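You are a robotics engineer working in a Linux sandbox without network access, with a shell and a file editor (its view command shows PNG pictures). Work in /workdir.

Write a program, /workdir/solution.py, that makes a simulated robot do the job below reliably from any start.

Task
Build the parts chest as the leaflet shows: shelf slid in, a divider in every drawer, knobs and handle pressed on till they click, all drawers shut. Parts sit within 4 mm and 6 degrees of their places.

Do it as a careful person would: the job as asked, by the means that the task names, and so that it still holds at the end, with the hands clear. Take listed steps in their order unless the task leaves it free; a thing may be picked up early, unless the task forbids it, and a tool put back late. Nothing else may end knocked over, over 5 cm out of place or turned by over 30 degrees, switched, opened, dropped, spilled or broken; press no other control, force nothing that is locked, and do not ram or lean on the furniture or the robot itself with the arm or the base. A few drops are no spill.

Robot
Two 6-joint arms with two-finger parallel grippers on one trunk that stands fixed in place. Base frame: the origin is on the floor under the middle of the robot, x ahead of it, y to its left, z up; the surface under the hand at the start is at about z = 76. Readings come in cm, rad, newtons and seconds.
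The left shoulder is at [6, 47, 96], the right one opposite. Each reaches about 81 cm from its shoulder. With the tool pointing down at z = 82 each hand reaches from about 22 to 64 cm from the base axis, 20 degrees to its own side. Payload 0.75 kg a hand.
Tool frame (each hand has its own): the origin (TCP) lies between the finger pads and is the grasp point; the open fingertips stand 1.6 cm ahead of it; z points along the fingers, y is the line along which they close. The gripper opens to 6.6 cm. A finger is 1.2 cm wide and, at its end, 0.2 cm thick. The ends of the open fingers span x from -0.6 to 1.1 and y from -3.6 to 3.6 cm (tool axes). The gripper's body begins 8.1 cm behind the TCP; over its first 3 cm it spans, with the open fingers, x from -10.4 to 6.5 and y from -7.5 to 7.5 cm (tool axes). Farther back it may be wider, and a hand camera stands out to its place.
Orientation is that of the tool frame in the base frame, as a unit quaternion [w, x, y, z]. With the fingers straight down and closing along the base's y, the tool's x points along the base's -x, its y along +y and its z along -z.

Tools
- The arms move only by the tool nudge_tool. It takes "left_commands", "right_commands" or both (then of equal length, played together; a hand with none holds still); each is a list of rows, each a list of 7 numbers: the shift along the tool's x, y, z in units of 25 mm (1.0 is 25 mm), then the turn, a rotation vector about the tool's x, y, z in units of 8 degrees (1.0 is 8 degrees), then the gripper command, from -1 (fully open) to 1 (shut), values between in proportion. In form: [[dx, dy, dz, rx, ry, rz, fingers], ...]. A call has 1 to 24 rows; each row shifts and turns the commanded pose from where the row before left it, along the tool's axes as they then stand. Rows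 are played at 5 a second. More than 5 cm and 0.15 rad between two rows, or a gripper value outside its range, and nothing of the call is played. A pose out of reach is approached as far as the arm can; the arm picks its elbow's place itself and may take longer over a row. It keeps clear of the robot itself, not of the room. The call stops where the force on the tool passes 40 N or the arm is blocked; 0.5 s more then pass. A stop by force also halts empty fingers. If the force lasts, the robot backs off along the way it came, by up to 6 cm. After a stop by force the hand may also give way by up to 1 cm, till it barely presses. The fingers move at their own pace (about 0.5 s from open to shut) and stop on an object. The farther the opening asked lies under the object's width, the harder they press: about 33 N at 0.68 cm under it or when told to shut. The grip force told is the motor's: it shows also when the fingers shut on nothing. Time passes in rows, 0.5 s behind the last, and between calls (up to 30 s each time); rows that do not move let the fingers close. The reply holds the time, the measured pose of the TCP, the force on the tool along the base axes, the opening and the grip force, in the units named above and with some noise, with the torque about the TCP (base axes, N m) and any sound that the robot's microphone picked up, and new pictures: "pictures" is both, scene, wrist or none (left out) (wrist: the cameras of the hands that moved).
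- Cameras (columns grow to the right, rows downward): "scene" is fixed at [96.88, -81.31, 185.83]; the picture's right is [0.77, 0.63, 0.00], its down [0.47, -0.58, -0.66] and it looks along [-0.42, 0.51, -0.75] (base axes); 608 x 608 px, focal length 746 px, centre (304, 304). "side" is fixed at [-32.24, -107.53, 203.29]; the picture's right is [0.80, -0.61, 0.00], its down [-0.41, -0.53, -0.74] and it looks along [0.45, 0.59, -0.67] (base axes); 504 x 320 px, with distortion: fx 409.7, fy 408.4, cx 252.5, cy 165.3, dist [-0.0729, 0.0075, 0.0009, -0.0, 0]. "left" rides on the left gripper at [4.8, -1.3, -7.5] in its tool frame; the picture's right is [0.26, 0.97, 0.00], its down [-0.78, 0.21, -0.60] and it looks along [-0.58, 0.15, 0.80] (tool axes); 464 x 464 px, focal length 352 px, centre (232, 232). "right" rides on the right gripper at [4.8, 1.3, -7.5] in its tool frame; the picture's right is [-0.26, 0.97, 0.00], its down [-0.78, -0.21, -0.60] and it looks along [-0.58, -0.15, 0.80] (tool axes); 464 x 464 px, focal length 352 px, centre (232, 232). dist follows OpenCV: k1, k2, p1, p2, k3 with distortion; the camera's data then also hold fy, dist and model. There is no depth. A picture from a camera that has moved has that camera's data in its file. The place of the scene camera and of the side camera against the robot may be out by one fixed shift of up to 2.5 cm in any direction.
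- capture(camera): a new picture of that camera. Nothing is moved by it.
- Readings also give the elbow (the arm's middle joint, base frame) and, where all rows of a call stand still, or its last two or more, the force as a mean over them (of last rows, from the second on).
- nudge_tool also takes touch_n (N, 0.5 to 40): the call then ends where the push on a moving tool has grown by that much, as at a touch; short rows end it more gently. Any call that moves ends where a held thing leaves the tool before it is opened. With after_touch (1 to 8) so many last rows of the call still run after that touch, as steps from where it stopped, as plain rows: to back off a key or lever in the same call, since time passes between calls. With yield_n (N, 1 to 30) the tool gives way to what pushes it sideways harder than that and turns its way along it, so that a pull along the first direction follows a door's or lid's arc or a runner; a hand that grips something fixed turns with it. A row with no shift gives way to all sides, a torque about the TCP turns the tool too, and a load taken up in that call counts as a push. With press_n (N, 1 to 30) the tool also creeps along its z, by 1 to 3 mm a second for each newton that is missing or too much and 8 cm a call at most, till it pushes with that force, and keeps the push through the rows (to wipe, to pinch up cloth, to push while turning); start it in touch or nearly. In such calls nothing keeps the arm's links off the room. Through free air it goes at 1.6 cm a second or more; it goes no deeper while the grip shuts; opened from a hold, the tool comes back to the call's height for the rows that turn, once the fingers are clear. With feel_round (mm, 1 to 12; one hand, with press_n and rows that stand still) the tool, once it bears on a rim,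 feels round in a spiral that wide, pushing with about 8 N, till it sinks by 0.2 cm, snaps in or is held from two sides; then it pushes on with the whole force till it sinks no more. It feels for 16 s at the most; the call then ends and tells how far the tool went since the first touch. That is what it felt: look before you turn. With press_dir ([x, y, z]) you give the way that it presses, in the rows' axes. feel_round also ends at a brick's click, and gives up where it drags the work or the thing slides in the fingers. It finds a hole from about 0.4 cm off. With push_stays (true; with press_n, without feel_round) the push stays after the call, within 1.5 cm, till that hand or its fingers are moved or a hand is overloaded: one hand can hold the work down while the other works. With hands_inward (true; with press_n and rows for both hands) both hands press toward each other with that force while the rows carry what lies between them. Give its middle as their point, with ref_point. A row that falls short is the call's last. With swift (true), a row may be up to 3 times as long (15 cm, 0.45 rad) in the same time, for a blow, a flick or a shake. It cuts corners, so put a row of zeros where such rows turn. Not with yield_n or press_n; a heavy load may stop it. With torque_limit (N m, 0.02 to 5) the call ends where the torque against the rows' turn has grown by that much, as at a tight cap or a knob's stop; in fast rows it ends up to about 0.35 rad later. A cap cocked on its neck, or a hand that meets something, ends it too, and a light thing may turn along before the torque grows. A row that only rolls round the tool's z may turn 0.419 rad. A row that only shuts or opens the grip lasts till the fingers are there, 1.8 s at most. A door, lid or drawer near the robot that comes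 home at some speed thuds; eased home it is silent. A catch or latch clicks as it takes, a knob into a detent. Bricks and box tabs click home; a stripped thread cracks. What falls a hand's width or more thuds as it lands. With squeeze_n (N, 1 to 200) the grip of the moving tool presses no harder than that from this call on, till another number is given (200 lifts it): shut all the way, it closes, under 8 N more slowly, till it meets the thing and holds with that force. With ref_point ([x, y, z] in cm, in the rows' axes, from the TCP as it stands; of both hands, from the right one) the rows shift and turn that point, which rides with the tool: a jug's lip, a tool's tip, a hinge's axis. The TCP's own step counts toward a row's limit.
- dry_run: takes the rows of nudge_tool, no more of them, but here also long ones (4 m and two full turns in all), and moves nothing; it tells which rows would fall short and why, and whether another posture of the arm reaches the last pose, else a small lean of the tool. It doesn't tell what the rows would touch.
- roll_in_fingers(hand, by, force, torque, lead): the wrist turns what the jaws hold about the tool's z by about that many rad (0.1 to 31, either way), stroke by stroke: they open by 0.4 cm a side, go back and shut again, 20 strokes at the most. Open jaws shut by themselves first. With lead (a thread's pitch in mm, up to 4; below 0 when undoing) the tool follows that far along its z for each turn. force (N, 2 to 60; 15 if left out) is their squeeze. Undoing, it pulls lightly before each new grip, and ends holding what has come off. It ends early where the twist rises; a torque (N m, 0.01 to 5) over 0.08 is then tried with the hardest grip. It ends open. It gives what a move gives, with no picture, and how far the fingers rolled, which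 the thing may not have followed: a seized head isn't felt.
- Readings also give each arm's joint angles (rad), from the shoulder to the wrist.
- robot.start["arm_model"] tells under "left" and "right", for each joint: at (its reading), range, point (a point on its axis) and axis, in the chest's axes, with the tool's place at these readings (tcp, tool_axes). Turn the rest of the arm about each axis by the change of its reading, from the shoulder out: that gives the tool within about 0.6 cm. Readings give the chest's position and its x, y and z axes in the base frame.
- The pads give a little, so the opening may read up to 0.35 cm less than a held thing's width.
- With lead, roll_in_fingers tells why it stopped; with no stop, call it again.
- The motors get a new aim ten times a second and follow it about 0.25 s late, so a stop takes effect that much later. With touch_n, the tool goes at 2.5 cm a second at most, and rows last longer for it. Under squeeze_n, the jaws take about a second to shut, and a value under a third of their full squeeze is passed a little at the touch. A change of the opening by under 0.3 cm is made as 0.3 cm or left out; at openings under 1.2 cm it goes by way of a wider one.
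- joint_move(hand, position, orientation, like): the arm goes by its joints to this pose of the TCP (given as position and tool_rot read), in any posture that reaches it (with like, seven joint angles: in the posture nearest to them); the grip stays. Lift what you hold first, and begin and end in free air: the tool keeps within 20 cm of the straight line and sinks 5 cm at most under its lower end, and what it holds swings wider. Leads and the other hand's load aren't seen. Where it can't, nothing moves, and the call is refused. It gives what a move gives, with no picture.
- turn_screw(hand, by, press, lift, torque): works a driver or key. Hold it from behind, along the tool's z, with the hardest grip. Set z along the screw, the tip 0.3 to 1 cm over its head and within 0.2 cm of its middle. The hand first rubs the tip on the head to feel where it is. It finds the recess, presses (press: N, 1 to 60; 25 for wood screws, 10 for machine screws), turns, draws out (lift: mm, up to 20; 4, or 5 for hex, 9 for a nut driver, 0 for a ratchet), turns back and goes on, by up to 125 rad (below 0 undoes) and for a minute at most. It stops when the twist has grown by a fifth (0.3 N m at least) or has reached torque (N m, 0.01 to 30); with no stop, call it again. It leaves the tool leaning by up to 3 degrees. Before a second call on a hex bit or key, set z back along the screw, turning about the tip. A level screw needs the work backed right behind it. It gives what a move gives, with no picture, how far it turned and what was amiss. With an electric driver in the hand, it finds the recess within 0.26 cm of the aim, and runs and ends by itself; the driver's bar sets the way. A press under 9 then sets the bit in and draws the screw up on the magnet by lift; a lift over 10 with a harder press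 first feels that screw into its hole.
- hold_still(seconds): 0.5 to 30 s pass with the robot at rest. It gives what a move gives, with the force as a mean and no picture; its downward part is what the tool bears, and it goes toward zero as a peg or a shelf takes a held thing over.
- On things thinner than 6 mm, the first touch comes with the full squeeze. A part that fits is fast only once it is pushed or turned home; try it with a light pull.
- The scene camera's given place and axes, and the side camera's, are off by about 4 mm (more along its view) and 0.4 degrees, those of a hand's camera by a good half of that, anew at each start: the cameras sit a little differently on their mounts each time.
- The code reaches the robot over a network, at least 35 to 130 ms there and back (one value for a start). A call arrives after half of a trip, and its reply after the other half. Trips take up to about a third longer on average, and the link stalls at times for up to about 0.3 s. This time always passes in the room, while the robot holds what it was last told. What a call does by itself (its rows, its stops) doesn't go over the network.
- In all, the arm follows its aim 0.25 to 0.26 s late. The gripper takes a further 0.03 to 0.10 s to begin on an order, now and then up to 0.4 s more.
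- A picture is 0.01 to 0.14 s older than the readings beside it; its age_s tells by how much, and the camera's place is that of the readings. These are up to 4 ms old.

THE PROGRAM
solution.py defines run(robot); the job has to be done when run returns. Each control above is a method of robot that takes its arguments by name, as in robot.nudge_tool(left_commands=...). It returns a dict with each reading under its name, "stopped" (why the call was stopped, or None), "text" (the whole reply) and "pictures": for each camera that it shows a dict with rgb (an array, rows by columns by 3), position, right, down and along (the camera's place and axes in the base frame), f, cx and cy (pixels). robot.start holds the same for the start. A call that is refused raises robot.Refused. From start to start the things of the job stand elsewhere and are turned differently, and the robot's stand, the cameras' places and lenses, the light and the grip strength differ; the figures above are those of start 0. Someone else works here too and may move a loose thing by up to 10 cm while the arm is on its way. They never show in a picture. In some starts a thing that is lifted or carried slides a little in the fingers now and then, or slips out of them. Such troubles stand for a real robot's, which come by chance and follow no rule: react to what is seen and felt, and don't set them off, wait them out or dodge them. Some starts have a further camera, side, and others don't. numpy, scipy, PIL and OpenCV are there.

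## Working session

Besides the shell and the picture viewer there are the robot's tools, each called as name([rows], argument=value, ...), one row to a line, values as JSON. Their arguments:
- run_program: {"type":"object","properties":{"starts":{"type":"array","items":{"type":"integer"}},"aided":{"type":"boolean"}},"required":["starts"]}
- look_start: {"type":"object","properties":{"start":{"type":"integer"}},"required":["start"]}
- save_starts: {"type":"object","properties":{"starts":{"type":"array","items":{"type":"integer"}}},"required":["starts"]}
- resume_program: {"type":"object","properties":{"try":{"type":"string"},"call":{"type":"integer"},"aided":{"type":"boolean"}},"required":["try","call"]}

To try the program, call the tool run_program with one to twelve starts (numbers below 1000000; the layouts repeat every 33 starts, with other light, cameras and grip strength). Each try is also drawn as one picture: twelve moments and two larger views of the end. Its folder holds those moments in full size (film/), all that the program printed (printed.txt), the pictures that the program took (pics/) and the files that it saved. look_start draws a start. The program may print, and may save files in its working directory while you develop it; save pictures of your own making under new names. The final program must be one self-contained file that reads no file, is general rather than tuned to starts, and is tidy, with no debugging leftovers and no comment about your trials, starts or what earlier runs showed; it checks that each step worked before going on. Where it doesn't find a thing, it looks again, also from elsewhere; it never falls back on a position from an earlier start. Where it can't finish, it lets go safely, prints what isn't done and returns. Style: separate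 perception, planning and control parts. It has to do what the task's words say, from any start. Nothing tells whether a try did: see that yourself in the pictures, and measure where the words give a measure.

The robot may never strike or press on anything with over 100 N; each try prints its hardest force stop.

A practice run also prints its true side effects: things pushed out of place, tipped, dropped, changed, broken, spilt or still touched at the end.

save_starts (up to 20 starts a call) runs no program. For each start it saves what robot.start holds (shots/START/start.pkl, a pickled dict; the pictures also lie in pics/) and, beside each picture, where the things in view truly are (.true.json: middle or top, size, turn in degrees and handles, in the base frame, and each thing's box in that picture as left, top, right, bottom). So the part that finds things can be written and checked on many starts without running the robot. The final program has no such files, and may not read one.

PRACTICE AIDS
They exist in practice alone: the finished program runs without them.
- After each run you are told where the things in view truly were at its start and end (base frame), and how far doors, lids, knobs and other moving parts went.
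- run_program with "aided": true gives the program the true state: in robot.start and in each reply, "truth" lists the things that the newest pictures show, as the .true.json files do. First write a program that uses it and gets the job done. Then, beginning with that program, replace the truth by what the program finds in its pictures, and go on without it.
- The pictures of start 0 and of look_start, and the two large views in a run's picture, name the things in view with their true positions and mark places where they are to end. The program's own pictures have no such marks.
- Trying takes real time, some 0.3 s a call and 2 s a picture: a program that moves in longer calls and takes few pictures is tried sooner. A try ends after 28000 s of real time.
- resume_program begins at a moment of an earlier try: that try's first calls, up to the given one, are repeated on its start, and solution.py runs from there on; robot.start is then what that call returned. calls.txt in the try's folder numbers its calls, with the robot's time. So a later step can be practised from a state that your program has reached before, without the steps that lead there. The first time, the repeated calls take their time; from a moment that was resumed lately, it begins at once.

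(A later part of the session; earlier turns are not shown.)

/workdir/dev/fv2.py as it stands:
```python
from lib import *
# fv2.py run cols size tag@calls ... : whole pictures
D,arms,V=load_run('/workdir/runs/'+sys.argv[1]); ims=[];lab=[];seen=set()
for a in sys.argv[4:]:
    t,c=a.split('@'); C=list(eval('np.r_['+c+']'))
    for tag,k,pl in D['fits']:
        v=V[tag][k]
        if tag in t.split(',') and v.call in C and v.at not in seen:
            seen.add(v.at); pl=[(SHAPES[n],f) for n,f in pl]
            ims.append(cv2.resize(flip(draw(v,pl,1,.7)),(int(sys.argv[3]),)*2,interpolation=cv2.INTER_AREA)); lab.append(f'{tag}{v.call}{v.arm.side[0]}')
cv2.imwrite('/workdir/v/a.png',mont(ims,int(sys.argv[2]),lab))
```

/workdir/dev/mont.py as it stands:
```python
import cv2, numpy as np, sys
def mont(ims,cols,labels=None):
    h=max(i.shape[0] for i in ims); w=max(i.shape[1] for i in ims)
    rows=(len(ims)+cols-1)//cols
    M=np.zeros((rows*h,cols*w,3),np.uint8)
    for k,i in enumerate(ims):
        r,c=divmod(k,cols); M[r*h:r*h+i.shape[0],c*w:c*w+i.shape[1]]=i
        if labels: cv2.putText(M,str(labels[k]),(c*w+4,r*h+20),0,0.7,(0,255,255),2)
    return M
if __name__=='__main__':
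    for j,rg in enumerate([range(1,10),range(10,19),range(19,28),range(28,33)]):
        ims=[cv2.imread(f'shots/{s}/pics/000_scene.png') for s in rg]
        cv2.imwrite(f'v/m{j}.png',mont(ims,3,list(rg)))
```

```bash
cd /workdir/dev; cat src/55*; grep -n "TUMBLES\|SLANTS\|UPSIDE_DOWN" src/25*; python3 fv2.py 036_start432 5 260 s,h,m@1118:1178
```

```text
# ---------------------------------------------------------------------------
# Planning: routes by which parts get from grip to grip
# ---------------------------------------------------------------------------

HOVER = 3.5
MOVE_PRICE = 8.0


class NoWay(Failure):
    """Planning finds no way."""


def movable(thing):
    return thing.shape in PARTS and thing.shape is not DIVIDER and not thing.parts(DRAWER)


def hovering(tools, height=HOVER, up=Z):
    """The poses from which the hand goes down to these."""
    return shifted(tools, height * (0.5 * up - 0.5 * tools[..., :3, 2]))


def clearing_height(thing, grip):
    """The height of hovering at which the fingertips are just above the thing that they are to take."""
    return 3.8 if thing.shape is DRAWER and grip.width > 1 else 1.9


def pose_costs(arm, relief, tools, opening):
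    """What it costs a hand to come down to each pose."""
    costs = arm.strain(tools)
    reached = np.flatnonzero(costs < np.inf)
    above = hovering(tools[reached])
    costs[reached] = np.maximum(costs[reached], arm.strain(above)) + relief.crowding(tools[reached], opening)
    costs[reached[~relief.clears_hand(above, opening, 0.4)]] = np.inf
    return costs


def putting_costs(arm, relief, tools, opening):
    """A thing is not put where a hand could only just take it again, and rather where it can come straight down."""
    costs = pose_costs(arm, relief, tools, opening)
    good = np.flatnonzero(costs < 7)
    costs[costs >= 7] = np.inf
    costs[good] += np.minimum(arm.strain(shifted(tools[good], 7 * Z)) / 4, 3)
    return costs


def grip_costs(arm, relief, frames, grips):
    """A table of costs, with a row for each frame of the part and a column for each grip."""
    return np.stack([pose_costs(arm, relief, frames @ grip.approach, grip.opening) + grip.price(arm)
                     for grip in grips], 1)


def way_costs(ways, relief, frames):
    """For each frame of a part, the costs of the ways (arm, grip, cost of going on) to take it."""
    return np.stack([pose_costs(arm, relief, frames @ grip.approach, grip.opening) + grip.price(arm) + onward
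                     for arm, grip, onward in ways], 1)


def readiness(ways, relief, frames):
    return way_costs(ways, relief, frames).min(1)


def away_from(places, reach):
    def worth(relief, frames):
        gaps = np.min([np.linalg.norm(frames[:, :2, 3] - place[:2, 3], axis=1) for place in places], axis=0)
        return np.where(gaps > reach, 0.0, np.inf)
    return worth


def before_case(case, points):
    """Which points lie in the space before the case's front, where parts are slid in."""
    local = apply(inverse(case), points)
    return (local[..., 0] < 0) & (local[..., 0] > -21) & (np.abs(local[..., 1]) < 12.5)


def ways_out(world, thing):
    """The shift that draws a thing out of the case's mouth, if it lies partly in it."""
    for case in world.all(CASE):
        x, y, z = apply(inverse(case.frame) @ thing.frame, thing.underside).T
        depth = np.max(x[(x < CASE.high[0] - 0.5) & (np.abs(y) < CASE.high[1] - 0.5) & (z < CASE_TOP - 1)]
                       - CASE_FRONT, initial=0)
        if depth > 0.2 and case is not thing:
            yield 0.4 * Z - (depth + 1.2) * case.frame[:3, 0]


def stances(thing):
    """The ways in which a thing can rest, the one nearest to its present attitude first."""
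    if thing.overturned:
        return [UPSIDE_DOWN, ON_ITS_BACK]
    tumbled = [frame for frame, _ in TUMBLES if thing.askew and frame[2, :3] @ thing.frame[2, :3] > 0.9]
    return sorted(STANCES.get(thing.shape, [np.eye(4)]) + tumbled, key=lambda frame: -frame[2, :3] @ thing.frame[2, :3])


def drawers_passed(world, start, places):
    """How many open drawers lie under the straight way from a place to each of some others."""
    ways = np.linspace(start[:2], places[:, :2], 12)
    return sum(np.linalg.norm(ways - drawer.frame[:2, 3], axis=2).min(0) < 4.5 for drawer in world.all(DRAWER))


def free_spots(world, relief, thing, postures, step=2.0):
    """Frames at which a thing can rest in some stances on the bare bench; tight, far or hindering ones cost more."""
    places = np.stack(np.meshgrid(np.arange(world.edge + 3, 68, step), np.arange(-62, 62, step)), -1).reshape(-1, 2)
    places = np.c_[places, np.zeros(len(places))]
    places = places[relief.under(places, 1.0) == 0]
    frames = np.vstack([shifted(np.tile(flat_pose(0, 0, yaw * DEG) @ stance, (len(places), 1, 1)), places)
                        for stance in postures for yaw in range(0, 360, 15 if thing.shape is CASE else 30)])
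    points = apply_each(frames, thing.underside)
    free = (points[..., 0].min(1) > world.edge + 1.0) & (relief.under(points, 0.8).max(1) == 0)
    frames, points = frames[free], points[free]
    costs = (2.5 * (relief.under(points, 2.0).max(1) > 0) + 1.0 * (points[..., 0].min(1) < world.edge + 3)
             + np.linalg.norm(frames[:, :3, 3] - thing.frame[:3, 3], axis=1) * (1 + 2 * len(world.shunned)) / 12)
    for frame in world.shunned:
        costs += 2 * MOVE_PRICE * (np.linalg.norm(frames[:, :2, 3] - frame[:2, 3], axis=1) < 5)
    for case in world.all(CASE):
        if case is not thing:
            costs += 4.0 * before_case(case.frame, points).any(1)
    if thing.shape in (KNOB, HANDLE):
        costs += 5.0 * drawers_passed(world, thing.frame[:3, 3], frames[:, :3, 3])
    return frames, costs


def fragility(worth, relief, frames):
    """How much dearer it is to go on from each frame of finite worth if the thing comes to stand a little off it."""
    costs = []
    for x, y, yaw in ((0, 0, 0), (1, 1, 1), (1, -1, -1), (-1, 1, -1), (-1, -1, 1)):
        off = shifted(frames, (0.3 * x, 0.3 * y, 0))
        off[:, :3, :3] = rot_z(1.5 * yaw * DEG) @ frames[:, :3, :3]
        costs.append(worth(relief, off))
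    return np.max(costs, axis=0) - costs[0]


def case_touches(cases, points, margins):
    """Which frames of the case come within their margins of some of the points."""
    local = (points - cases[:, None, :3, 3]) @ cases[:, :3, :3]
    return np.all(np.abs(local) < CASE.high + np.reshape(margins, (-1, 1)), axis=2).any(1)


def passed_over(case, spots, things):
    """Which of the things the case would pass over on its straight way to a spot: a row for each spot."""
    twists = [difference(case.frame, spot) for spot in spots]
    frames = np.array([nudged(case.frame, share * twist) for twist in twists for share in np.arange(1, 12) / 12])
    return np.stack([case_touches(frames, apply(thing.frame, thing.underside), 0.9).reshape(len(spots), -1).any(1)
                     for thing in things], 1)


def crossing_costs(case, spots, things):
    """The case has little to hold it by, so it is kept low: parts are cleared from its way, and the rest shunned."""
    passed = passed_over(case, spots, things)
    fixed = passed[:, [not movable(thing) for thing in things]].sum(1)
    return np.where(fixed < 2, MOVE_PRICE * (passed.sum(1) + 1.5 * fixed), np.inf)


def wrist_turns(arm, start, ends):
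    """A cost for each of the ends at which the hand only gets from a start by turning the long way round."""
    return 2 * MOVE_PRICE * ramp(np.nan_to_num(np.abs(arm.solve(ends)[:, 5] - arm.solve(start)[5])), 2.8, 4.5)


def plan_move(arms, world, thing, worth):
    """The first move (arm, grip, spot) of the cheapest route to a good place, or None to leave the thing be.

    worth gives the cost of going on from each of an array of frames, among the things of a relief.
    """
    relief = Relief(world, thing)
    unlucky = MOVE_PRICE * max(0, thing.setbacks - 2)
    staying = worth(relief, thing.frame[None])[0] + unlucky
    if staying < MOVE_PRICE:
        return None
    holds = [(arm, grip) for arm in arms for grip in grips_for(thing)]
    taking = np.array([grip_costs(arm, relief, thing.frame[None], [grip])[0, 0] for arm, grip in holds])
    spots, spot_costs = free_spots(world, relief, thing, stances(thing)[:1 + thing.askew])
    near = np.linalg.norm(spots[:, :2, 3] - thing.frame[:2, 3], axis=1) < 4
    to_go = direct = worth(relief, spots) + spot_costs + MOVE_PRICE + unlucky * near

    def costs_at(chosen, wanted):
        table = np.full((len(spots), len(holds)), np.inf)
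        for index in np.flatnonzero(wanted):
            arm, grip = holds[index]
            table[chosen, index] = putting_costs(arm, relief, spots[chosen] @ grip.pose, grip.opening) + grip.price(arm)
        return table

    totals = taking + costs_at(to_go < np.inf, taking < np.inf) + to_go[:, None]
    if min(staying, np.min(totals, initial=np.inf)) > 2.5 * MOVE_PRICE and taking.min() < np.inf:
        costs = costs_at(slice(None), (taking < np.inf) | [grip.cost < 3 or thing.askew for _, grip in holds])
        for _ in range(3):
            onward = np.min(costs + to_go[:, None], axis=0, initial=np.inf)
            to_go = np.minimum(to_go, np.min(costs + onward, axis=1) + spot_costs + MOVE_PRICE)
        totals = taking + costs + to_go[:, None]
    least = np.min(totals, axis=1, initial=np.inf)
    if np.any(least < staying):
        final = to_go[least.argmin()] == direct[least.argmin()]
        rivals = np.flatnonzero((to_go == direct) & (least < staying) if final else least < least.min() + MOVE_PRICE)
        rivals = rivals[np.argsort(least[rivals])[:400 if thing.shape is CASE else 150]]
        spots, totals = spots[rivals], totals[rivals]
        if final:
            most = np.inf if thing.shape is CASE else 3 * MOVE_PRICE
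            totals += np.minimum(fragility(worth, relief, spots), most)[:, None]
        if thing.shape is CASE:
            totals += crossing_costs(thing, spots, relief.things)[:, None]
            totals += np.stack([wrist_turns(arm, thing.frame @ grip.pose, spots @ grip.pose) for arm, grip in holds], 1)
        spot, hold = np.unravel_index(totals.argmin(), totals.shape)
        log("plan", thing.shape.name, round(staying, 1), round(least.min(), 1), round(totals.min(), 1), final, len(rivals))
        if totals[spot, hold] < staying:
            return (*holds[hold], spots[spot])
    if staying == np.inf:
        raise NoWay(f"no way to bring the {thing.shape.name} where it is needed")
    return None


def taking_cost(arms, world, thing):
    relief = Relief(world, thing)
    return min(grip_costs(arm, relief, thing.frame[None], grips_for(thing)).min() for arm in arms)


def reaching_points(arms, relief, thing, most=12):
    """For each of the best ways to take a thing, the points that the hand fills as it comes down, and their radii."""
    ways = [(arm, grip, 0.0) for arm in arms for grip in grips_for(thing)]
    costs = way_costs(ways, relief, thing.frame[None])[0]
    tools = [(thing.frame @ ways[index][1].approach, ways[index][1].opening)
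             for index in np.argsort(costs) if costs[index] < np.inf]
    return [body_balls(None, tool, opening) for tool, opening in tools[:most] + tools[most::4]]


def in_the_way(cases, reaches, margin):
    """Which frames of the case leave none of these ways to take a thing."""
    blocked = np.ones(len(cases), bool)
    for centres, radii in reaches:
        blocked[blocked] = case_touches(cases[blocked], centres, margin + radii)
    return blocked


def plan_room(arms, world, thing, others, plan):
    """One of some others that hinders a plan for a thing, and the worth of the places that it might go to.

    They are thought away, first singly and then more and more, until the plan works; those that
    are hemmed in themselves come late, and the case last.
    """
    cases = [other for other in others if other.shape is CASE]
    others = sorted(set(others) - set(cases), key=lambda other: distance(other.frame, thing.frame))
    handy = [other for other in others if taking_cost(arms, world, other) < np.inf]
    others = handy + [other for other in others if other not in handy]
    heaps = [others[:count + 1] for count in range(len(others))]
    trial = copy.copy(world)
    for gone in [[other] for other in handy] + heaps + [heap + [case] for case in cases for heap in ([], others)]:
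        trial.things = [kept for kept in world.things if kept not in gone]
        with contextlib.suppress(NoWay):
            move, other = plan(trial), gone[-1]
            reaches = reaching_points(arms, Relief(trial, thing), thing) if other.shape is CASE else []
            if reaches and in_the_way(other.frame[None], reaches, 0.7)[0]:
                return other, lambda relief, frames: np.where(in_the_way(frames, reaches, 2.0), np.inf, 0.0)
            places = [thing.frame, other.frame] + ([move[2]] if move else [])
            return other, away_from(places, 5 + thing.radius + other.radius)
    raise NoWay(f"no way to bring the {thing.shape.name} where it is needed")


def plan_clearing(arms, world, case, spot):
    """A part that lies in the case's way to a spot and can be moved, and the worth of places for it; or None."""
    parts = [thing for thing in world.things if movable(thing) and thing is not case]
    for part in itertools.compress(parts, passed_over(case, [spot], parts)[0] if parts else ()):
        worth = away_from(np.linspace(case.frame, spot, 5), 1.5 + case.radius + part.radius)
        with contextlib.suppress(NoWay):
            if plan_move(arms, world, part, worth):
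                return part, worth
    return None


def setting_down(frames, hold, opening):
    """Tool poses at which a held thing rests at these frames, or as near as the bench lets the fingers go."""
    tools = frames @ inverse(hold)
    lowest = apply_each(tools, finger_points(round(opening, 1)))[..., 2].min(1)
    return shifted(tools, np.maximum(TABLE_Z + 0.03 - lowest, 0)[:, None] * Z)


def plan_put(arm, world, thing, hold, opening, worth):
    """The best spot at which a hand can put down what it holds."""
    relief = Relief(world, thing)
    spots, costs = free_spots(world, relief, thing, stances(thing))
    putting = pose_costs(arm, relief, setting_down(spots, hold, opening), opening)
    costs += putting + 3 * MOVE_PRICE * (putting > 7) + MOVE_PRICE * thing.askew * (spots[:, 2, 2] < UPRIGHT)
    good = np.flatnonzero(costs < np.inf)
    if not len(good):
        raise NoWay(f"no room to put down the {thing.shape.name}")
    if worth:
        costs[good] += np.minimum(worth(relief, spots[good]), 3 * MOVE_PRICE)
    return spots[costs.argmin()]
139:SLANTS = [DRAWER.resting(rotation(sign * tilt * DEG * axis))[0]
141:TUMBLES = [DRAWER.resting(rotation(sign * 90 * DEG * axis)) for sign in (1, -1) for axis in (X, Y)]
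142:ON_ITS_BACK, UPSIDE_DOWN = (DRAWER.resting(attitude)[0] for attitude in (rot_y(90 * DEG), rot_x(180 * DEG)))
```

View /workdir/v/a.png

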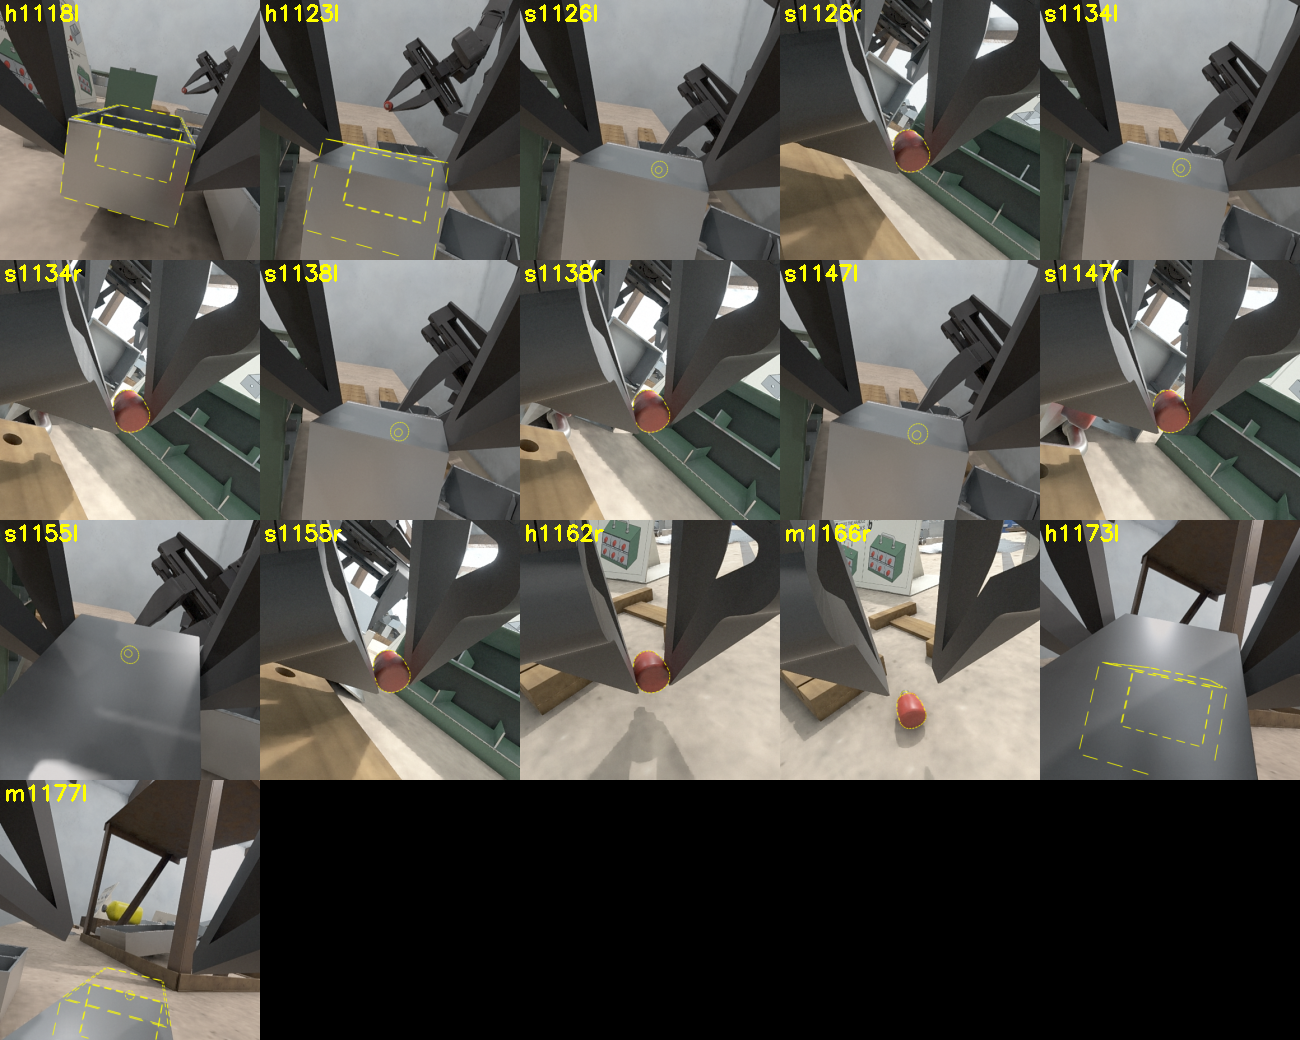

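```bash
cd /workdir/dev; cat src/56* src/50*
```

```text
# ---------------------------------------------------------------------------
# Planning: the hands' paths. A path is three lists of legs of tool poses: rising, crossing and landing.
# ---------------------------------------------------------------------------

HAND_MARGINS, LOAD_MARGINS = (1.4, 0.6), (2.0, 1.4, 0.6)
CARRY_HEIGHTS = np.array([2.0, 3.2, 4.4, 5.5, 7.0, 9.0, 11.0, 13.0, 16.0, 20.0])
# The margins that a level carry may keep from things, each with its cost in centimetres of height
CARRY_MARGINS = {1.8: 0.0, 1.1: 2.2, 0.6: 6.0}
# The things that are carried level, and by how much each may come to hang lower
DROOPS = {CASE: 2.4, SHELF: 0.9, DRAWER: 0.9}


def straight(start, end, step=3.5):
    whole = difference(start, end)
    count = int(max(np.linalg.norm(whole[:3]) / step, np.linalg.norm(whole[3:]) / 0.13)) + 1
    return np.array([nudged(start, whole * (index + 1) / count) for index in range(count)])


def sweeps(arm, start, end):
    """Ways between two poses that turn about the vertical, the short and the long way round."""
    turn = end[:3, :3] @ start[:3, :3].T
    short = flat_state(pose(axes=turn))[2]
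    tilt = rotation_vector(rot_z(-short) @ turn)
    for angle in (short, short - math.copysign(2 * math.pi, short)):
        count = int(max(distance(start, end) / 3.5, (abs(angle) + np.linalg.norm(tilt)) / 0.13)) + 1
        tools = [pose(start[:3, 3] + share * (end - start)[:3, 3],
                      rot_z(share * angle) @ rotation(share * tilt) @ start[:3, :3])
                 for share in np.arange(1, count) / count]
        yield np.array([arm.within_reach(tool, 59.8) for tool in tools] + [end])


def swing(arm, start, end):
    """The way between two poses on which all joints turn evenly."""
    first, last = arm.solve(start), arm.solve(end)
    if np.isnan([first, last]).any():
        return end[None]
    count = int(np.sum(np.abs(last - first) * (14, 14, 10, 5, 7, 5))) + 1
    return np.array([arm.forward(first + (last - first) * (index + 1) / count) for index in range(count)])


def halved(start, tools):
    """The poses of a way from a start together with those halfway between them."""
    return np.vstack([tools, (np.vstack([start[None], tools[:-1]]) + tools) / 2])


def body_balls(arm, tool, opening):
    """Centres and radii of balls that cover a hand and, if its arm is given, the forearm."""
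    fingers = finger_points(round(opening, 1))
    centres = [apply(tool, BALLS), apply(tool, fingers)]
    radii = [np.full(len(BALLS), BALL_RADIUS), np.zeros(len(fingers))]
    if arm is not None:
        elbow, wrist = arm.chain(arm.solve(tool))[2][2:4]
        centres.append(np.linspace(wrist, elbow, 8))
        radii.append(np.full(8, 4.5))
    return np.vstack(centres), np.concatenate(radii)


def gap_between(first, second):
    (centres_a, radii_a), (centres_b, radii_b) = first, second
    return float(np.nanmin(np.linalg.norm(centres_a[:, None] - centres_b, axis=2) - radii_a[:, None] - radii_b))


def open_paths(arm, relief, start, goal, openings, thing, hold):
    """Paths that rise, cross straight over the things between and land; the roomy and short ones come first."""
    load = thing and apply(hold, thing.underside)
    log("OPEN PATH", thing.shape.name) if thing and thing.shape in (CASE, SHELF, DRAWER) else None
    brink = min(relief.edge + 3, start[0, 3], goal[0, 3]) - 1 if thing else 0

    def clear(tools, margin, widths=openings):
        free = np.all([relief.clears_hand(tools, width, margin, margin) for width in widths], axis=0)
        if thing:
            free &= relief.clears(tools, load, margin, min(margin, 0.3 + margin / 3))
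            free &= tools[:, 0, 3] > brink * (margin > 1)
        return free

    def stops(end, margin, width):
        """The end and the poses above it that are in free air and in a clear line with it.

        A start that seems to touch something is left straight upward.
        """
        hemmed = end is start and not clear(end[None], 0.0, [width])[0]
        inward, middle = (unit((aim - end[:3, 3]) * (1, 1, 0)) for aim in (arm.shoulder, 30 * X))
        poses = [arm.within_reach(shifted(end, Z * rise + back)) for rise in (1.5, 3, 5, 8, 12, 17, 24)
                 for back in (0, 5 * inward, 13 * inward, 7 * middle)]
        lines = [straight(end, stop, 1.0) for stop in itertools.compress(poses, clear(np.array(poses), margin))]
        lines = [line for line in lines if clear(line[1:], 0.0, [width]).all()
                 or hemmed and np.allclose(line[-1, :2, 3], end[:2, 3], atol=0.3)]
        return [end] * bool(clear(end[None], margin)[0]) + [line[-1] for line in lines if arm.glides(line)]

    def length(pair):
        corners = (start, *pair, goal)
        aslant = sum(np.linalg.norm((stop - end)[:2, 3]) for stop, end in zip(pair, (start, goal)))
        return aslant + sum(1.5 * math.sqrt(gone) + gone for gone in map(distance, corners, corners[1:]))

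    for margin in LOAD_MARGINS if thing else HAND_MARGINS:
        pairs = itertools.product(stops(start, margin, openings[0]), stops(goal, margin, openings[-1]))
        for up, over in sorted(pairs, key=length):
            swings = [] if thing and thing.shape is DRAWER else [swing(arm, up, over)]
            for middle in itertools.chain(sweeps(arm, up, over), swings):
                if clear(halved(up, middle), margin).all() and arm.glides(np.vstack([up[None], middle])):
                    yield ([straight(start, up)] * (up is not start), [middle],
                           [straight(over, goal)] * (over is not goal))


def lattice_route(joints, tight, source, target):
    """The best chain of cells through a lattice of joint angles that are NaN where it is barred; or None."""
    cells = np.arange(joints[..., 0].size).reshape(joints.shape[:3])
    links = []
    for step in list(itertools.product((-1, 0, 1), repeat=3))[:13]:
        near = np.abs(joints - np.roll(joints, step, (0, 1, 2))).max(-1) < 0.5
        lengths = np.where(tight | np.roll(tight, step, (0, 1, 2)), 1 + np.dot(step, step), np.linalg.norm(step))
        links.append((lengths[near], cells[near], np.roll(cells, step, (0, 1, 2))[near]))
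    lengths, firsts, seconds = map(np.concatenate, zip(*links))
    graph = sparse.csr_matrix((lengths, (firsts, seconds)), (cells.size, cells.size))
    onward = csgraph.dijkstra(graph, directed=False, indices=cells[target], return_predecessors=True)[1]
    chain = [cells[source]]
    while onward[chain[-1]] >= 0:
        chain.append(onward[chain[-1]])
    return chain if chain[-1] == cells[target] else None


class Carry:
    """Paths on which a thing is held level and as low as can be, going round things rather than over them.

    A state is the thing's x, y and yaw.
    """

    def __init__(self, arm, relief, opening, thing, hold):
        self.arm, self.relief, self.opening, self.thing, self.grasp = arm, relief, opening, thing, inverse(hold)

    def needed(self, states, margin):
        """The height that keeps a margin from the things in each state."""
        frames, droop = flat_poses(states.reshape(-1, 3)), DROOPS[self.thing.shape]
        heights = np.maximum(self.relief.rise(frames, self.thing.underside, margin, floor=0.8, droop=droop),
                             self.relief.hand_rise(frames @ self.grasp, self.opening, margin, 0.6))
        return heights.reshape(states.shape[:-1])

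    def raised(self, states, height):
        """The tool's poses at a height, or as high as the arm gets, and their heights."""
        tools = flat_poses(states) @ self.grasp
        heights = np.minimum(height, self.arm.headroom(tools))
        return shifted(tools, heights[..., None] * Z), heights

    def lattice(self, first, last):
        """A lattice of states, well on the bench, and the cells in it that stand for two states."""
        brink = self.relief.edge + self.thing.shape.high[:2].min() + 1.5
        low, high = np.minimum(first, last) - (2, 16, 0), np.maximum(first, last) + (2, 16, 0)
        axes = (np.arange(min(brink - 2, low[0]), max(68, high[0] + 2), 2.0), np.arange(low[1], high[1], 2.0),
                np.arange(-180, 180, 15) * DEG)
        states = np.stack(np.meshgrid(*axes, indexing="ij"), -1)
        ends = [tuple(np.abs(axis - value).argmin() for axis, value in zip(axes, end)) for end in (first, last)]
        states[ends[0]], states[ends[1]] = first, last
        near_ends = np.min([np.linalg.norm(states[..., :2] - end[:2], axis=-1) for end in (first, last)], axis=0) < 4.5
        allowed = (states[..., 0] > brink - 0.1) | near_ends
        allowed[0] = allowed[:, 0] = False
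        return states, allowed, *ends

    def profile(self, route, margin, ends):
        """Heights along a route that only rise and then only fall, from and to at least those of its ends."""
        needs = np.pad(self.needed(route, margin), 1)
        needs = np.max([needs[:-2], needs[1:-1], needs[2:]], axis=0)
        levels = CARRY_HEIGHTS[np.searchsorted(CARRY_HEIGHTS[:-1], needs)]
        levels[[0, -1]] = np.maximum(levels[[0, -1]], ends)
        return np.minimum(np.maximum.accumulate(levels), np.maximum.accumulate(levels[::-1])[::-1])

    def legs(self, route, margin):
        """A route of states and heights in as few straight legs as stay clear, or None if it cuts a corner."""
        legs = []
        while len(route) > 1:
            for skip, room in [(skip, margin) for skip in range(len(route) - 1, 0, -1)] + [(1, margin * 0.6)]:
                change = route[skip] - route[0]
                count = int(max(np.linalg.norm(change[[0, 1, 3]]) / 3.2, abs(change[2]) / 0.13)) + 1
                line = np.linspace(route[0], route[skip], 2 * count + 1)
                tools, heights = self.raised(line[:, :3], line[:, 3])
                if np.all(self.needed(line[:, :3], room) <= heights) and self.arm.glides(tools[::2]):
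                    break
            else:
                return None
            legs.append(tools[2::2])
            route = route[skip:]
        return legs

    def paths(self, start, goal):
        frames = [tool @ inverse(self.grasp) for tool in (start, goal)]
        ends = np.array([flat_state(frame) for frame in frames])
        states, allowed, source, target = self.lattice(*ends)
        needs = functools.lru_cache(lambda margin: self.needed(states, margin))
        weight = 4 if self.thing.shape is CASE else 1
        for margin, height in sorted(itertools.product(CARRY_MARGINS, CARRY_HEIGHTS),
                                     key=lambda pair: CARRY_MARGINS[pair[0]] + weight * pair[1]):
            if np.any(self.needed(ends, margin) > self.raised(ends, height)[1]):
                continue
            tools, heights = self.raised(states, height)
            joints = self.arm.solve(tools)
            strained = (self.arm.room(joints) < 0.03) | (joints[..., 4] < 0.12)
            joints[~allowed | (needs(margin) > heights) | strained] = np.nan
            chain = lattice_route(joints, needs(max(CARRY_MARGINS)) > heights, source, target)
            if chain:
                route = np.vstack([ends[0], states.reshape(-1, 3)[chain[1:-1]], ends[1]])
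                route[:, 2] = np.unwrap(route[:, 2])
                levels = self.profile(route, margin, [frame[2, 3] - TABLE_Z for frame in frames])
                up, over = self.raised(ends, levels[[0, -1]])[0]
                path = [straight(start, up)], self.legs(np.c_[route, levels], margin), [straight(over, goal)]
                if path[1] and self.arm.glides(np.vstack(sum(path, []))):
                    yield path


def plan_path(arm, relief, other, start, goal, openings, thing=None, hold=None):
    """A path from start to goal that keeps off the balls of the other arm.

    The fingers go from the first opening to the second on the crossing. hold is the frame of the thing in the hand.
    """
    def gap(tools):
        return min(gap_between(body_balls(arm, tool, max(openings)), other) for tool in tools)

    paths = open_paths(arm, relief, start, goal, openings, thing, hold)
    if thing and thing.shape in DROOPS and min((tool @ hold)[2, 2] for tool in (start, goal)) > 0.8:
        paths = itertools.chain(Carry(arm, relief, openings[0], thing, hold).paths(start, goal), paths)
    least_gap = min(3.0, gap([start, goal]) - 0.5)
    for path in paths:
        if gap(np.vstack(sum(path, []))) > least_gap:
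            return path
    raise NoWay(f"no clear path for the {arm.side} hand")
# ---------------------------------------------------------------------------
# Planning: what is in the way
# ---------------------------------------------------------------------------


class Relief:
    """The height of all that stands on the bench, on a grid. A standing handle topples easily and gets more room."""

    CELL, CORNER, SIZE = 0.2, np.array([26.0, -80.0]), (310, 780)

    def __init__(self, world, *without):
        self.edge, self.things = world.edge, [thing for thing in world.things if thing not in without]
        self.heights = np.maximum(self.patches(world.clutter, 60, 15), self.patches(world.blind, 2 * KNOB_RADIUS, 3))
        slabs = []
        for shape, frame in world.placed(*without):
            boxes = zip(shape.centres, shape.halves)
            if shape is LEAFLET:
                boxes = [((4, 0, z), (4, 21, 1)) for z in range(1, 31, 2)]
            elif shape is DRAWER:
                boxes = [(shape.middle, shape.high - shape.middle)]
            elif shape is HANDLE and frame[2, 2] > 0.5:
                boxes = [(shape.middle, shape.high - shape.middle + (1.0, 1.0, 0.3))]
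            for centre, half in boxes:
                corners = apply(frame, centre + half * np.array(list(itertools.product((-1, 1), repeat=3))))
                slabs.append((corners[:, 2].max() - TABLE_Z, corners[:, :2]))
        standing = np.zeros_like(self.heights)
        for height, outline in sorted(slabs, key=lambda slab: slab[0]):
            cells = np.round((outline - self.CORNER) / self.CELL * 16).astype(np.int32)
            cv2.fillConvexPoly(standing, cv2.convexHull(cells), float(height), shift=4)
        self.heights = np.maximum(self.heights, standing)
        self.widened = {}

    def patches(self, places, height, size):
        heights = np.zeros(self.SIZE[::-1], np.float32)
        heights[tuple(self.cells(places)[::-1])] = height
        return cv2.dilate(heights, np.ones((size, size), np.uint8))

    def cells(self, points):
        return [np.clip((points[..., axis] - self.CORNER[axis]) / self.CELL + 0.5, 0, self.SIZE[axis] - 1)
                .astype(np.int32) for axis in (0, 1)]

    def under(self, points, reach):
        """The greatest height within a level distance of each point."""
        radius = round(reach / self.CELL)
        if radius not in self.widened:
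            disc = cv2.getStructuringElement(cv2.MORPH_ELLIPSE, (2 * radius + 1,) * 2)
            self.widened[radius] = cv2.dilate(self.heights, disc)
        columns, rows = self.cells(points)
        return self.widened[radius][rows, columns]

    def rise(self, frames, points, margin, radius=0.0, floor=0.0, droop=0.0):
        """How far each frame has to be raised for balls round these of its points to keep a margin from the things.

        Above things they keep droop more; from the bare bench they need only keep the distance floor.
        """
        points = apply_each(frames, points)
        heights = self.under(points, margin + radius)
        needed = np.where(heights > 0, heights + margin + droop, floor)
        return TABLE_Z + radius + np.max(needed - points[..., 2], axis=1)

    def hand_rise(self, tools, opening, margin, floor=0.0):
        return np.maximum(self.rise(tools, finger_points(round(opening, 1)), margin, floor=floor),
                          self.rise(tools, BALLS, 0.3 + margin, BALL_RADIUS, 0.5))

    def clears(self, frames, points, margin, floor=0.0):
        return self.rise(frames, points, margin, floor=floor) <= 0

    def clears_hand(self, tools, opening, margin, floor=0.0):
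        return self.hand_rise(tools, opening, margin, floor) <= 0

    def crowding(self, tools, opening):
        """A cost for the hand's nearness to things, infinite where it would touch them."""
        costs = np.where(self.clears_hand(tools, opening, 0.0), 4.0, np.inf)
        for margin, cost in ((0.4, 1.2), (1.0, 0.0)):
            fits = np.flatnonzero(costs < np.inf)
            costs[fits[self.clears_hand(tools[fits], opening, margin)]] = cost
        return costs
```

```bash
cd /workdir/dev; cat src/58*; cat t_calls.py; cat lib.py; cat devtail.py | head -150
```

```text
# ---------------------------------------------------------------------------
# Planning: where things have to stand for each step, and which hand takes them how
# ---------------------------------------------------------------------------

STORE_Y, WATCHED_Y = 17.0, -15.0
# How the case may creep over the bench while the drawers are pushed in
CREEPS = [pose(2.2 * X, rot_z(yaw * DEG)) for yaw in (-4, 3)]
WAYS_IN = {SHELF: X, DRAWER: X, DIVIDER: -Z, HANDLE: -Z}


def finite_ways(arm, grips, costs):
    return [(arm, grip, cost) for grip, cost in zip(grips, costs) if cost < np.inf]


def push_poses(part, push):
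    """Tool poses on a part's target: to look at the part from, to start pushing at and to end at."""
    short = distance(part.frame, part.seat)
    start, end = (shifted(part.seat @ push.approach, -WAYS_IN[part.shape] * back) for back in (short + 0.6, -0.3))
    return hovering(shifted(start, -WAYS_IN[part.shape] * 1.2)), start, end


def push_costs(ways, part, relief, targets):
    """The cost of pushing a part home: a row for each frame of its target and a column for each way (arm, push)."""
    return np.stack([station_costs(arm, relief, targets, push_poses(part, push), 1.0)
                     + push.price(arm) for arm, push in ways], 1)


class Stations:
    """The costs of the places at which the steps may be done, and the ways (arm, grip, cost of going on) to do them.

    The right arm fits the shelf, the dividers and the knobs; the left one holds the drawers and slides them in.
    """

    def __init__(self, world, left, right):
        self.world, self.left, self.right = world, left, right
        self.reaches = {}

    def hindered(self, relief, cases, margin):
        """For each frame of the case, the number of other parts from which it alone keeps the hands."""
        counts = np.zeros(len(cases))
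        for thing in [thing for thing in relief.things if thing.shape in PARTS]:
            key = thing, thing.frame.tobytes()
            if key not in self.reaches:
                bare = Relief(self.world, *[other for other in self.world.things if other.shape in PARTS])
                self.reaches[key] = reaching_points((self.left, self.right), bare, thing)
            if self.reaches[key]:
                counts += in_the_way(cases, self.reaches[key], margin)
        return counts

    @property
    def handle_grips(self):
        return BAR_GRIPS if any(handle.frame[2, 2] > 0.5 for handle in self.world.all(HANDLE)) else LEG_GRIPS

    def case_for_handle(self, relief, frames):
        arms = (self.left, self.right)
        setting = np.min([handle_costs(arm, relief, frames, grip)
                          for arm in arms for grip in self.handle_grips], axis=(0, 2))
        pushing = np.min([arm.strain(frames @ shifted(HANDLE_SEAT @ push.approach, 4 * Z)) + push.cost
                          for arm in arms for push in PUSHES[HANDLE] if push.yaw == 0], axis=0)
        return 0.7 * setting + 0.3 * pushing

    def filling_costs(self, relief, frames):
        costs, good = np.zeros(len(frames)), np.arange(len(frames))
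        for bay in [bay for bay in BAYS if bay[1, 3]]:
            sliding = slide_costs(self.left, relief, frames[good], DRAWER, [bay], DRAWER_GRIPS[5:6])[:, 0]
            costs[good] = np.maximum(costs[good], 1.5 * sliding)
            good = np.flatnonzero(costs < np.inf)
        costs[good] += self.case_for_handle(relief, frames[good])
        costs[good[~relief.clears(frames[good], CASE.underside, 0.2, -1.0)]] = np.inf
        return costs

    def case_for_drawers(self, relief, frames):
        """Once filled the case stays, so all parts have to be within reach, and the handle has to be set on there."""
        costs = self.filling_costs(relief, frames)
        good = np.flatnonzero(costs < np.inf)
        cases = frames[good]
        costs[good] += np.sum([np.clip(self.filling_costs(relief, cases @ creep) - costs[good], 0, 20) / 3
                               for creep in CREEPS], axis=0)
        for handle in self.world.all(HANDLE):
            costs[good] += 12 * ramp(np.linalg.norm(cases[:, :2, 3] - handle.frame[:2, 3], axis=1), 19, 13)
        costs[good] += np.where(self.hindered(relief, cases, 0.4) > 0, np.inf, 5 * self.hindered(relief, cases, 1.3))
        return costs

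    def case_for_shelf(self, relief, frames):
        """The left hand has to be able to look into the case's front."""
        costs = 1.5 * slide_costs(self.right, relief, frames, SHELF, [SHELF_SEAT], SHELF_GRIPS[3:5]).max(1)
        costs[(frames[:, 1, 3] < WATCHED_Y) | (frames[:, 1, 0] > 0.6)] = np.inf
        good = np.flatnonzero(costs < np.inf)
        costs[good] += np.minimum(self.case_for_drawers(relief, frames[good]), MOVE_PRICE)
        costs[good] += 1.5 * MOVE_PRICE * np.sqrt(self.hindered(relief, frames[good], 1.0))
        return costs

    def shelf_ways(self, relief, case):
        costs = slide_costs(self.right, relief, case.frame[None], SHELF, twins(SHELF_SEAT), SHELF_GRIPS)[0]
        return finite_ways(self.right, SHELF_GRIPS, costs)

    def dividing_costs(self, ways, relief, drawers):
        costs = np.stack([divider_costs(arm, relief, drawers, grip).min(1) + cost for arm, grip, cost in ways], 1)
        return np.where(drawers[:, 1:2, 3] > WATCHED_Y, costs, np.inf)

    def stored(self, ways):
        return lambda relief, frames: readiness(ways, relief, frames) + 2 * MOVE_PRICE * (frames[:, 1, 3] < STORE_Y)

    @property
    def holding_ways(self):
        """A drawer that gets its knob is held at its back, best with the camera looking at its front."""
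        return [(self.left, grip, 10.0 * (grip.yaw == 0)) for grip in DRAWER_GRIPS
                if grip.tips[0] > 2 and grip.tips[2] < 2 and grip.pitch in (-20, 42)]

    @property
    def knob_ways(self):
        return [(self.right, grip, (grip.pitch - 22) / 6) for grip in KNOB_GRIPS if grip.yaw == 0 and grip.pitch >= 20]

    @property
    def sliding_ways(self):
        return [(self.left, grip, 0.0) for grip in DRAWER_GRIPS[5:7]]

    def bay_ways(self, relief, case, bay):
        costs = slide_costs(self.left, relief, case.frame[None], DRAWER, [bay], SLIDING_GRIPS)[0]
        return finite_ways(self.left, SLIDING_GRIPS, costs)

    def handle_ways(self, relief, case):
        grips = LEG_GRIPS + BAR_GRIPS * (self.handle_grips is BAR_GRIPS)
        return [way for arm in (self.left, self.right) for way in finite_ways(
            arm, grips, [handle_costs(arm, relief, case.frame[None], grip).min() for grip in grips])]

    def readiest(self, things, worth):
        """The thing that stands best for a step, or else the one that is easiest to move."""
        def rank(thing):
            moving = 2 * MOVE_PRICE + taking_cost((self.left, self.right), self.world, thing) + thing.frame[1, 3] / 20
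            return min(worth(Relief(self.world, thing), thing.frame[None])[0], moving) + 3 * thing.setbacks
        return min(things, key=rank)
from lib import *
D=pickle.load(open(sorted(glob.glob('/workdir/runs/'+sys.argv[1]+'*'))[0]+'/dump.pkl','rb'))
for i in eval('np.r_['+sys.argv[2]+']'):
    if i>len(D['calls']): break
    n,kw,r=D['calls'][i-1]
    for s in SIDES:
        if s+'_commands' in kw: print(i,s[0],len(kw[s+'_commands']),r['clock'],r[s+'_position'],r[s+'_opening'],r[s+'_gripper_force'],r[s+'_wrist_force'],r['stopped'] or '',[l[:60] for l in r['text'].splitlines() if 'heard' in l] or '')
import os
os.environ.setdefault('OPENBLAS_NUM_THREADS','1')
import glob,pickle,time,sys,json
for _f in sorted(glob.glob('/workdir/dev/src/*.py')): exec(compile(open(_f).read(),_f,'exec'))
from mont import mont
np.set_printoptions(precision=2,suppress=True,linewidth=200)
def start_of(s): return pickle.load(open(f'/workdir/shots/{s%33}/start.pkl','rb'))
def log_views(d,arms):
    V=[]
    for l in pickle.load(open(d+'/log.pkl','rb')):
        c=l['side']; rep=l['rep']
        if c in rep['pictures']: V.append(View(rep['pictures'][c],arms[c],arms[c].motor_angles(rep),rep[c+'_opening']))
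    return V
class Lazy(View):
    def __init__(s,d,e,arms):
        s.d,s.at,s.call=d,e['at'],e['call']; s.focal=e['f']; s.centre=np.array([231.5,231.5]); s.arm,s.motors,s.opening=arms[e['side']],e['motors'],e['opening']; s.update()
    def rgb(s):
        f=open(s.d+'/shots.bin','rb'); f.seek(s.at[0]); return cv2.imdecode(np.frombuffer(f.read(s.at[1]),np.uint8),1)
def load_run(d):
    D=pickle.load(open(d+'/dump.pkl','rb')); s=int(d.rstrip('/').split('start')[-1])
    arms={k:Arm(k,start_of(s)) for k in SIDES}
    for k in arms: arms[k].set_calibration(D['cal'][k])
    V={}
    for tag,L in D['saved'].items():
        V[tag]=[]
        for e in L:
            if 'at' in e:
                V[tag].append(Lazy(d,e,arms)); continue
            rgb=cv2.imdecode(e['png'],1); pic=dict(rgb=rgb,f=e['f'],cx=rgb.shape[1]/2,cy=rgb.shape[0]/2)
            if e['side']: v=View(pic,arms[e['side']],e['motors'],e['opening'])
            else:
                C=e['camera']; v=View(dict(pic,right=C[:3,0],down=C[:3,1],along=C[:3,2],position=C[:3,3]))
            v.call=e['call']; V[tag].append(v)
    for k,a in arms.items():
        if 'white' in D: a.bench_colour=D['white'][k]
        elif 'tour' in V: a.bench_colour=bench_colour([v for v in V['tour'] if v.arm is a])
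    return D,arms,V
def bgr(v,scale=1,gamma=1):
    im=(255*(v.rgb[...,::-1]/255.)**gamma).astype(np.uint8)
    return cv2.resize(im,None,fx=scale,fy=scale,interpolation=cv2.INTER_CUBIC) if scale!=1 else im.copy()
def flip(im): return cv2.rotate(im,cv2.ROTATE_180)
def rect(v,o,u,w,ur,wr,ppc=60,gamma=1,grid=True,gain=1):
    """picture of the plane o+a*u+b*w; a to the right, b upward"""
    o,u,w=map(lambda a:np.array(a,float),(o,u,w))
    a=np.arange(ur[0],ur[1],1/ppc); b=np.arange(wr[1],wr[0],-1/ppc)
    P=o+a[None,:,None]*u+b[:,None,None]*w
    px,_=v.project(P)
    im=cv2.remap(np.clip(bgr(v,1,gamma)*float(gain),0,255).astype(np.uint8),px[...,0].astype(np.float32),px[...,1].astype(np.float32),cv2.INTER_CUBIC)
    if grid:
        for x in np.arange(np.ceil(ur[0]),ur[1]):
            for y in np.arange(np.ceil(wr[0]),wr[1]):
                c=(int(round((x-ur[0])*ppc)),int(round((wr[1]-y)*ppc)))
                cv2.drawMarker(im,c,(255,255,0) if x and y else (0,0,255),cv2.MARKER_CROSS,7,1)
    return im
def draw(v,placed,scale=2,gamma=.8,im=None,mask=False,others=()):
    im=bgr(v,scale,gamma) if im is None else im
    if mask:
        for c in cv2.findContours(cv2.resize(v.clear,None,fx=scale,fy=scale,interpolation=0),cv2.RETR_LIST,cv2.CHAIN_APPROX_SIMPLE)[0]: cv2.polylines(im,[c],True,(255,0,255),1)
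    for sh,F in placed:
        P,S=seen_pieces(sh,F,v,Solids([(sh,F)]*sh.opaque+list(others)))
        for a,b in zip(v.project(P-S*.3)[0],v.project(P+S*.3)[0]):
            cv2.line(im,tuple(((a+.5)*scale*16-8).astype(int).tolist()),tuple(((b+.5)*scale*16-8).astype(int).tolist()),(0,255,255),1,cv2.LINE_AA,4)
    return im
def desc(F): return np.r_[F[:3,3],yaw_of(F)/DEG,np.degrees(np.arccos(np.clip(F[2,2],-1,1)))]
def crop(v,p,half=8,size=280,placed=(),gamma=.9,others=()):
    """crop around 3D point p, about +-half cm"""
    c,d=v.project(np.array(p,float)); r=half*v.focal/d; k=size/(2*r)
    M=np.array([[k,0,size/2-k*c[0]],[0,k,size/2-k*c[1]]])
    im=cv2.warpAffine(bgr(v,1,gamma),M,(size,size),flags=cv2.INTER_CUBIC)
    for sh,F in placed:
        P,S=seen_pieces(sh,F,v,Solids([(sh,F)]*sh.opaque+list(others)))
        for a,b in zip(v.project(P-S*.25)[0],v.project(P+S*.25)[0]):
            cv2.line(im,tuple(((a*k+M[:,2])*16).astype(int).tolist()),tuple(((b*k+M[:,2])*16).astype(int).tolist()),(0,255,255),1,cv2.LINE_AA,4)
    return flip(im)
SHAPES={s.name:s for s in list(globals().values()) if isinstance(s,Shape)}
def things_of(d): return [(SHAPES[n],F) for n,F in pickle.load(open(d+'/things.pkl','rb'))]
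def yaw_of(frame): return math.atan2(frame[1, 0], frame[0, 0])
def wrap(angle): return (angle + math.pi) % (2 * math.pi) - math.pi
def dd(A,B):
    d=difference(np.eye(4),inverse(A)@B); return np.r_[d[:3],d[3:]/DEG].round(2)
log=shot=keep=report=extras=true_offset=lambda *a:None
def where():
    import traceback
    return '>'.join(f.name for f in traceback.extract_tb(sys.exc_info()[2])[1:])
import pickle, time
np.set_printoptions(precision=2, suppress=True, linewidth=200)
CALLS = []; RIG = []
class Spy:
    """logs all calls (without pixels, which the run folder keeps)"""
    def __init__(s, robot): s.r = robot; s.start = robot.start; s.Refused = robot.Refused; s.last = robot.start
    def __getattr__(s, name):
        f = getattr(s.r, name)
        def call(**kw):
            rep = f(**kw); s.last = rep
            CALLS.append((name, kw, {k: v for k, v in rep.items() if k != 'pictures'}))
            return rep
        return call
LOGF = open('log.txt', 'w', buffering=1)
T0 = time.time()
def log(*a):
    if a[0] in ('=====', 'FAILURE'): a += (f'cpu{time.process_time():.0f} w{time.time() - T0:.0f}',)
    if a[0] == 'TAKE' and RIG: print(f'[{len(CALLS)}]', 'sag', *[(h.sag * 1000).round().astype(int) for h in RIG[0].hands.values()], file=LOGF)
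    print(f'[{len(CALLS)}]', *a, file=LOGF)
_pp = plan_path
def plan_path(arm, relief, other, start, goal, openings, thing=None, hold=None):
    opening = max(openings); load = thing and apply(hold, thing.underside)
    try: return _pp(arm, relief, other, start, goal, openings, thing, hold)
    except NoWay:
        def info(T):
            c = [m for m in (1.4, .6, 0, -.5) if relief.clears_hand(T[None], opening, max(m, 0), m)[0] and (load is None or relief.clears(T[None], load, max(m, 0), floor=min(m, .8))[0])]
            return f'p{T[:3,3].round(0)} z{T[:3,2].round(1)} q{arm.solve(T).round(1)} clear{c[:1]} gap{gap_between(body_balls(arm,T,opening),other):.0f}'
        log('NOPATH', arm.side, load is not None, info(start)); log('NOPATH', info(goal))
        raise
SAVED = {}; BIN = open('shots.bin', 'wb')
def keep(tag, views):
    for v in (views if isinstance(views, list) else [views]):
        if not hasattr(v, 'at'):
            b = cv2.imencode('.png', v.rgb)[1].tobytes(); v.at = (BIN.tell(), len(b)); BIN.write(b); BIN.flush()
        SAVED.setdefault(tag, []).append(dict(at=v.at, side=v.arm.side if v.arm else None, motors=v.motors, opening=v.opening, camera=v.camera, f=v.focal, call=len(CALLS)))
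FITS = []
def shot(tag, view, placed=()):
    keep(tag, view); FITS.append((tag, len(SAVED[tag]) - 1, [(s.name, f.copy()) for s, f in placed]))
def desc(F): return np.r_[F[:3, 3], yaw_of(F) / DEG, np.degrees(np.arccos(np.clip(F[2, 2], -1, 1)))]
def dd(A, B):
    d = difference(np.eye(4), inverse(A) @ B); return np.r_[d[:3], d[3:] / DEG].round(2)
def dump(rig):
    pickle.dump(dict(calls=CALLS, saved=SAVED, cal={s: h.arm.calibration for s, h in rig.hands.items()}, white={s: h.arm.bench_colour for s, h in rig.hands.items()}, fits=FITS), open('dump.pkl', 'wb'))
def truth(rig, name):
    return [t for t in rig.robot.last.get('truth', []) if name in t['name']]
def where():
    import traceback,sys
    return '>'.join(f.name for f in traceback.extract_tb(sys.exc_info()[2])[1:])
def run(robot):
    rig = Rig(Spy(robot)); RIG.append(rig)
    try: experiment(rig)
    except Exception:
        import traceback; log(traceback.format_exc()); print(traceback.format_exc().splitlines()[-1][-150:])
    finally: dump(rig)
def usecal(rig, name):
    for s, c in pickle.load(open('/workdir/dev/' + name, 'rb')).items(): rig.hands[s].arm.set_calibration(c)
def st(h, tag=''):
    log(tag, h.side, 'p', h.tool[:3, 3], 'aim', h.arm.forward(h.aim + h.arm.offsets + h.sag)[:3, 3], 'F', h.force, 'open', h.opening, h.squeeze, h.rig.robot.last['stopped'], *[f'{k}={v}' for k, v in h.rig.robot.last.items() if 'allow' not in k and not k.startswith('left j') and k.split('_')[0] not in ('left', 'right', 'clock', 'text', 'pictures', 'stopped', 'chest position', 'chest axes', 'truth')])
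NAMES = {'case': 'case', 'shelf': 'ribbed shelf', 'drawer': 'steel drawer', 'divider': 'drawer divider', 'knob': 'red knob', 'handle': 'handle'}
def last_truth():
    for n, kw, r in CALLS[::-1]:
        if r.get('truth'): return r['truth']
    return []
def true_of(shape, frame):
    c = apply(frame, shape.middle); T = last_truth(); T = T['things'] if isinstance(T, dict) else T
    T = [t for t in T if NAMES[shape.name] in t['name'] and 'strip' not in t['name']]
    return min(T, key=lambda t: np.linalg.norm(t['centre'] - c)) if T else None
def true_offset(w, shape, target, seat, frame=None):
    """true centre of the part from its seated centre, in the target's axes"""
    a, b = true_of(shape, target.frame @ seat if frame is None else frame), true_of(target.shape, target.frame)
    if not a or not b: return None
    R = target.frame[:3, :3]
    if R[2, 2] > 0.999:
        yaw = (b['yaw'] + 90) * DEG; yaw += math.pi * (abs(wrap(yaw - yaw_of(target.frame))) > 1.6)
        if abs(wrap(yaw - yaw_of(target.frame))) < 0.1: R = rot_z(yaw)
    return (R.T @ (np.array(a['centre']) - b['centre']) + target.shape.middle - apply(seat, shape.middle)).round(2)
def report(d, views):
    est = apply(inverse(d.anchor) @ d.part.frame, d.part.shape.middle) - apply(d.seat, d.part.shape.middle)
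    tr = true_offset(None, d.part.shape, d.target, d.seat, d.part.frame)
    log('SIGHT', d.part.shape.name, 'lead', d.offset(), 'rot', dd(d.anchor @ d.seat, d.part.frame)[3:], 'ERR', None if tr is None else (est - tr).round(2))
    for v in views:
        own = v.arm is d.hand.arm; T = d.anchor if own else d.target.frame
        shot('o' if own else 'w', v, d.target.placed(T) + d.part.placed(T @ inverse(d.anchor) @ d.part.frame))
def extras(r):
    return [l[:200] for l in r['text'].splitlines() if not l.startswith(('left_', 'right_', 'chest', 'clock', 'stops so', 'left joints', 'right joints', 'truth'))]
def yaw_of(frame): return math.atan2(frame[1, 0], frame[0, 0])
def wrap(angle): return (angle + math.pi) % (2 * math.pi) - math.pi
```

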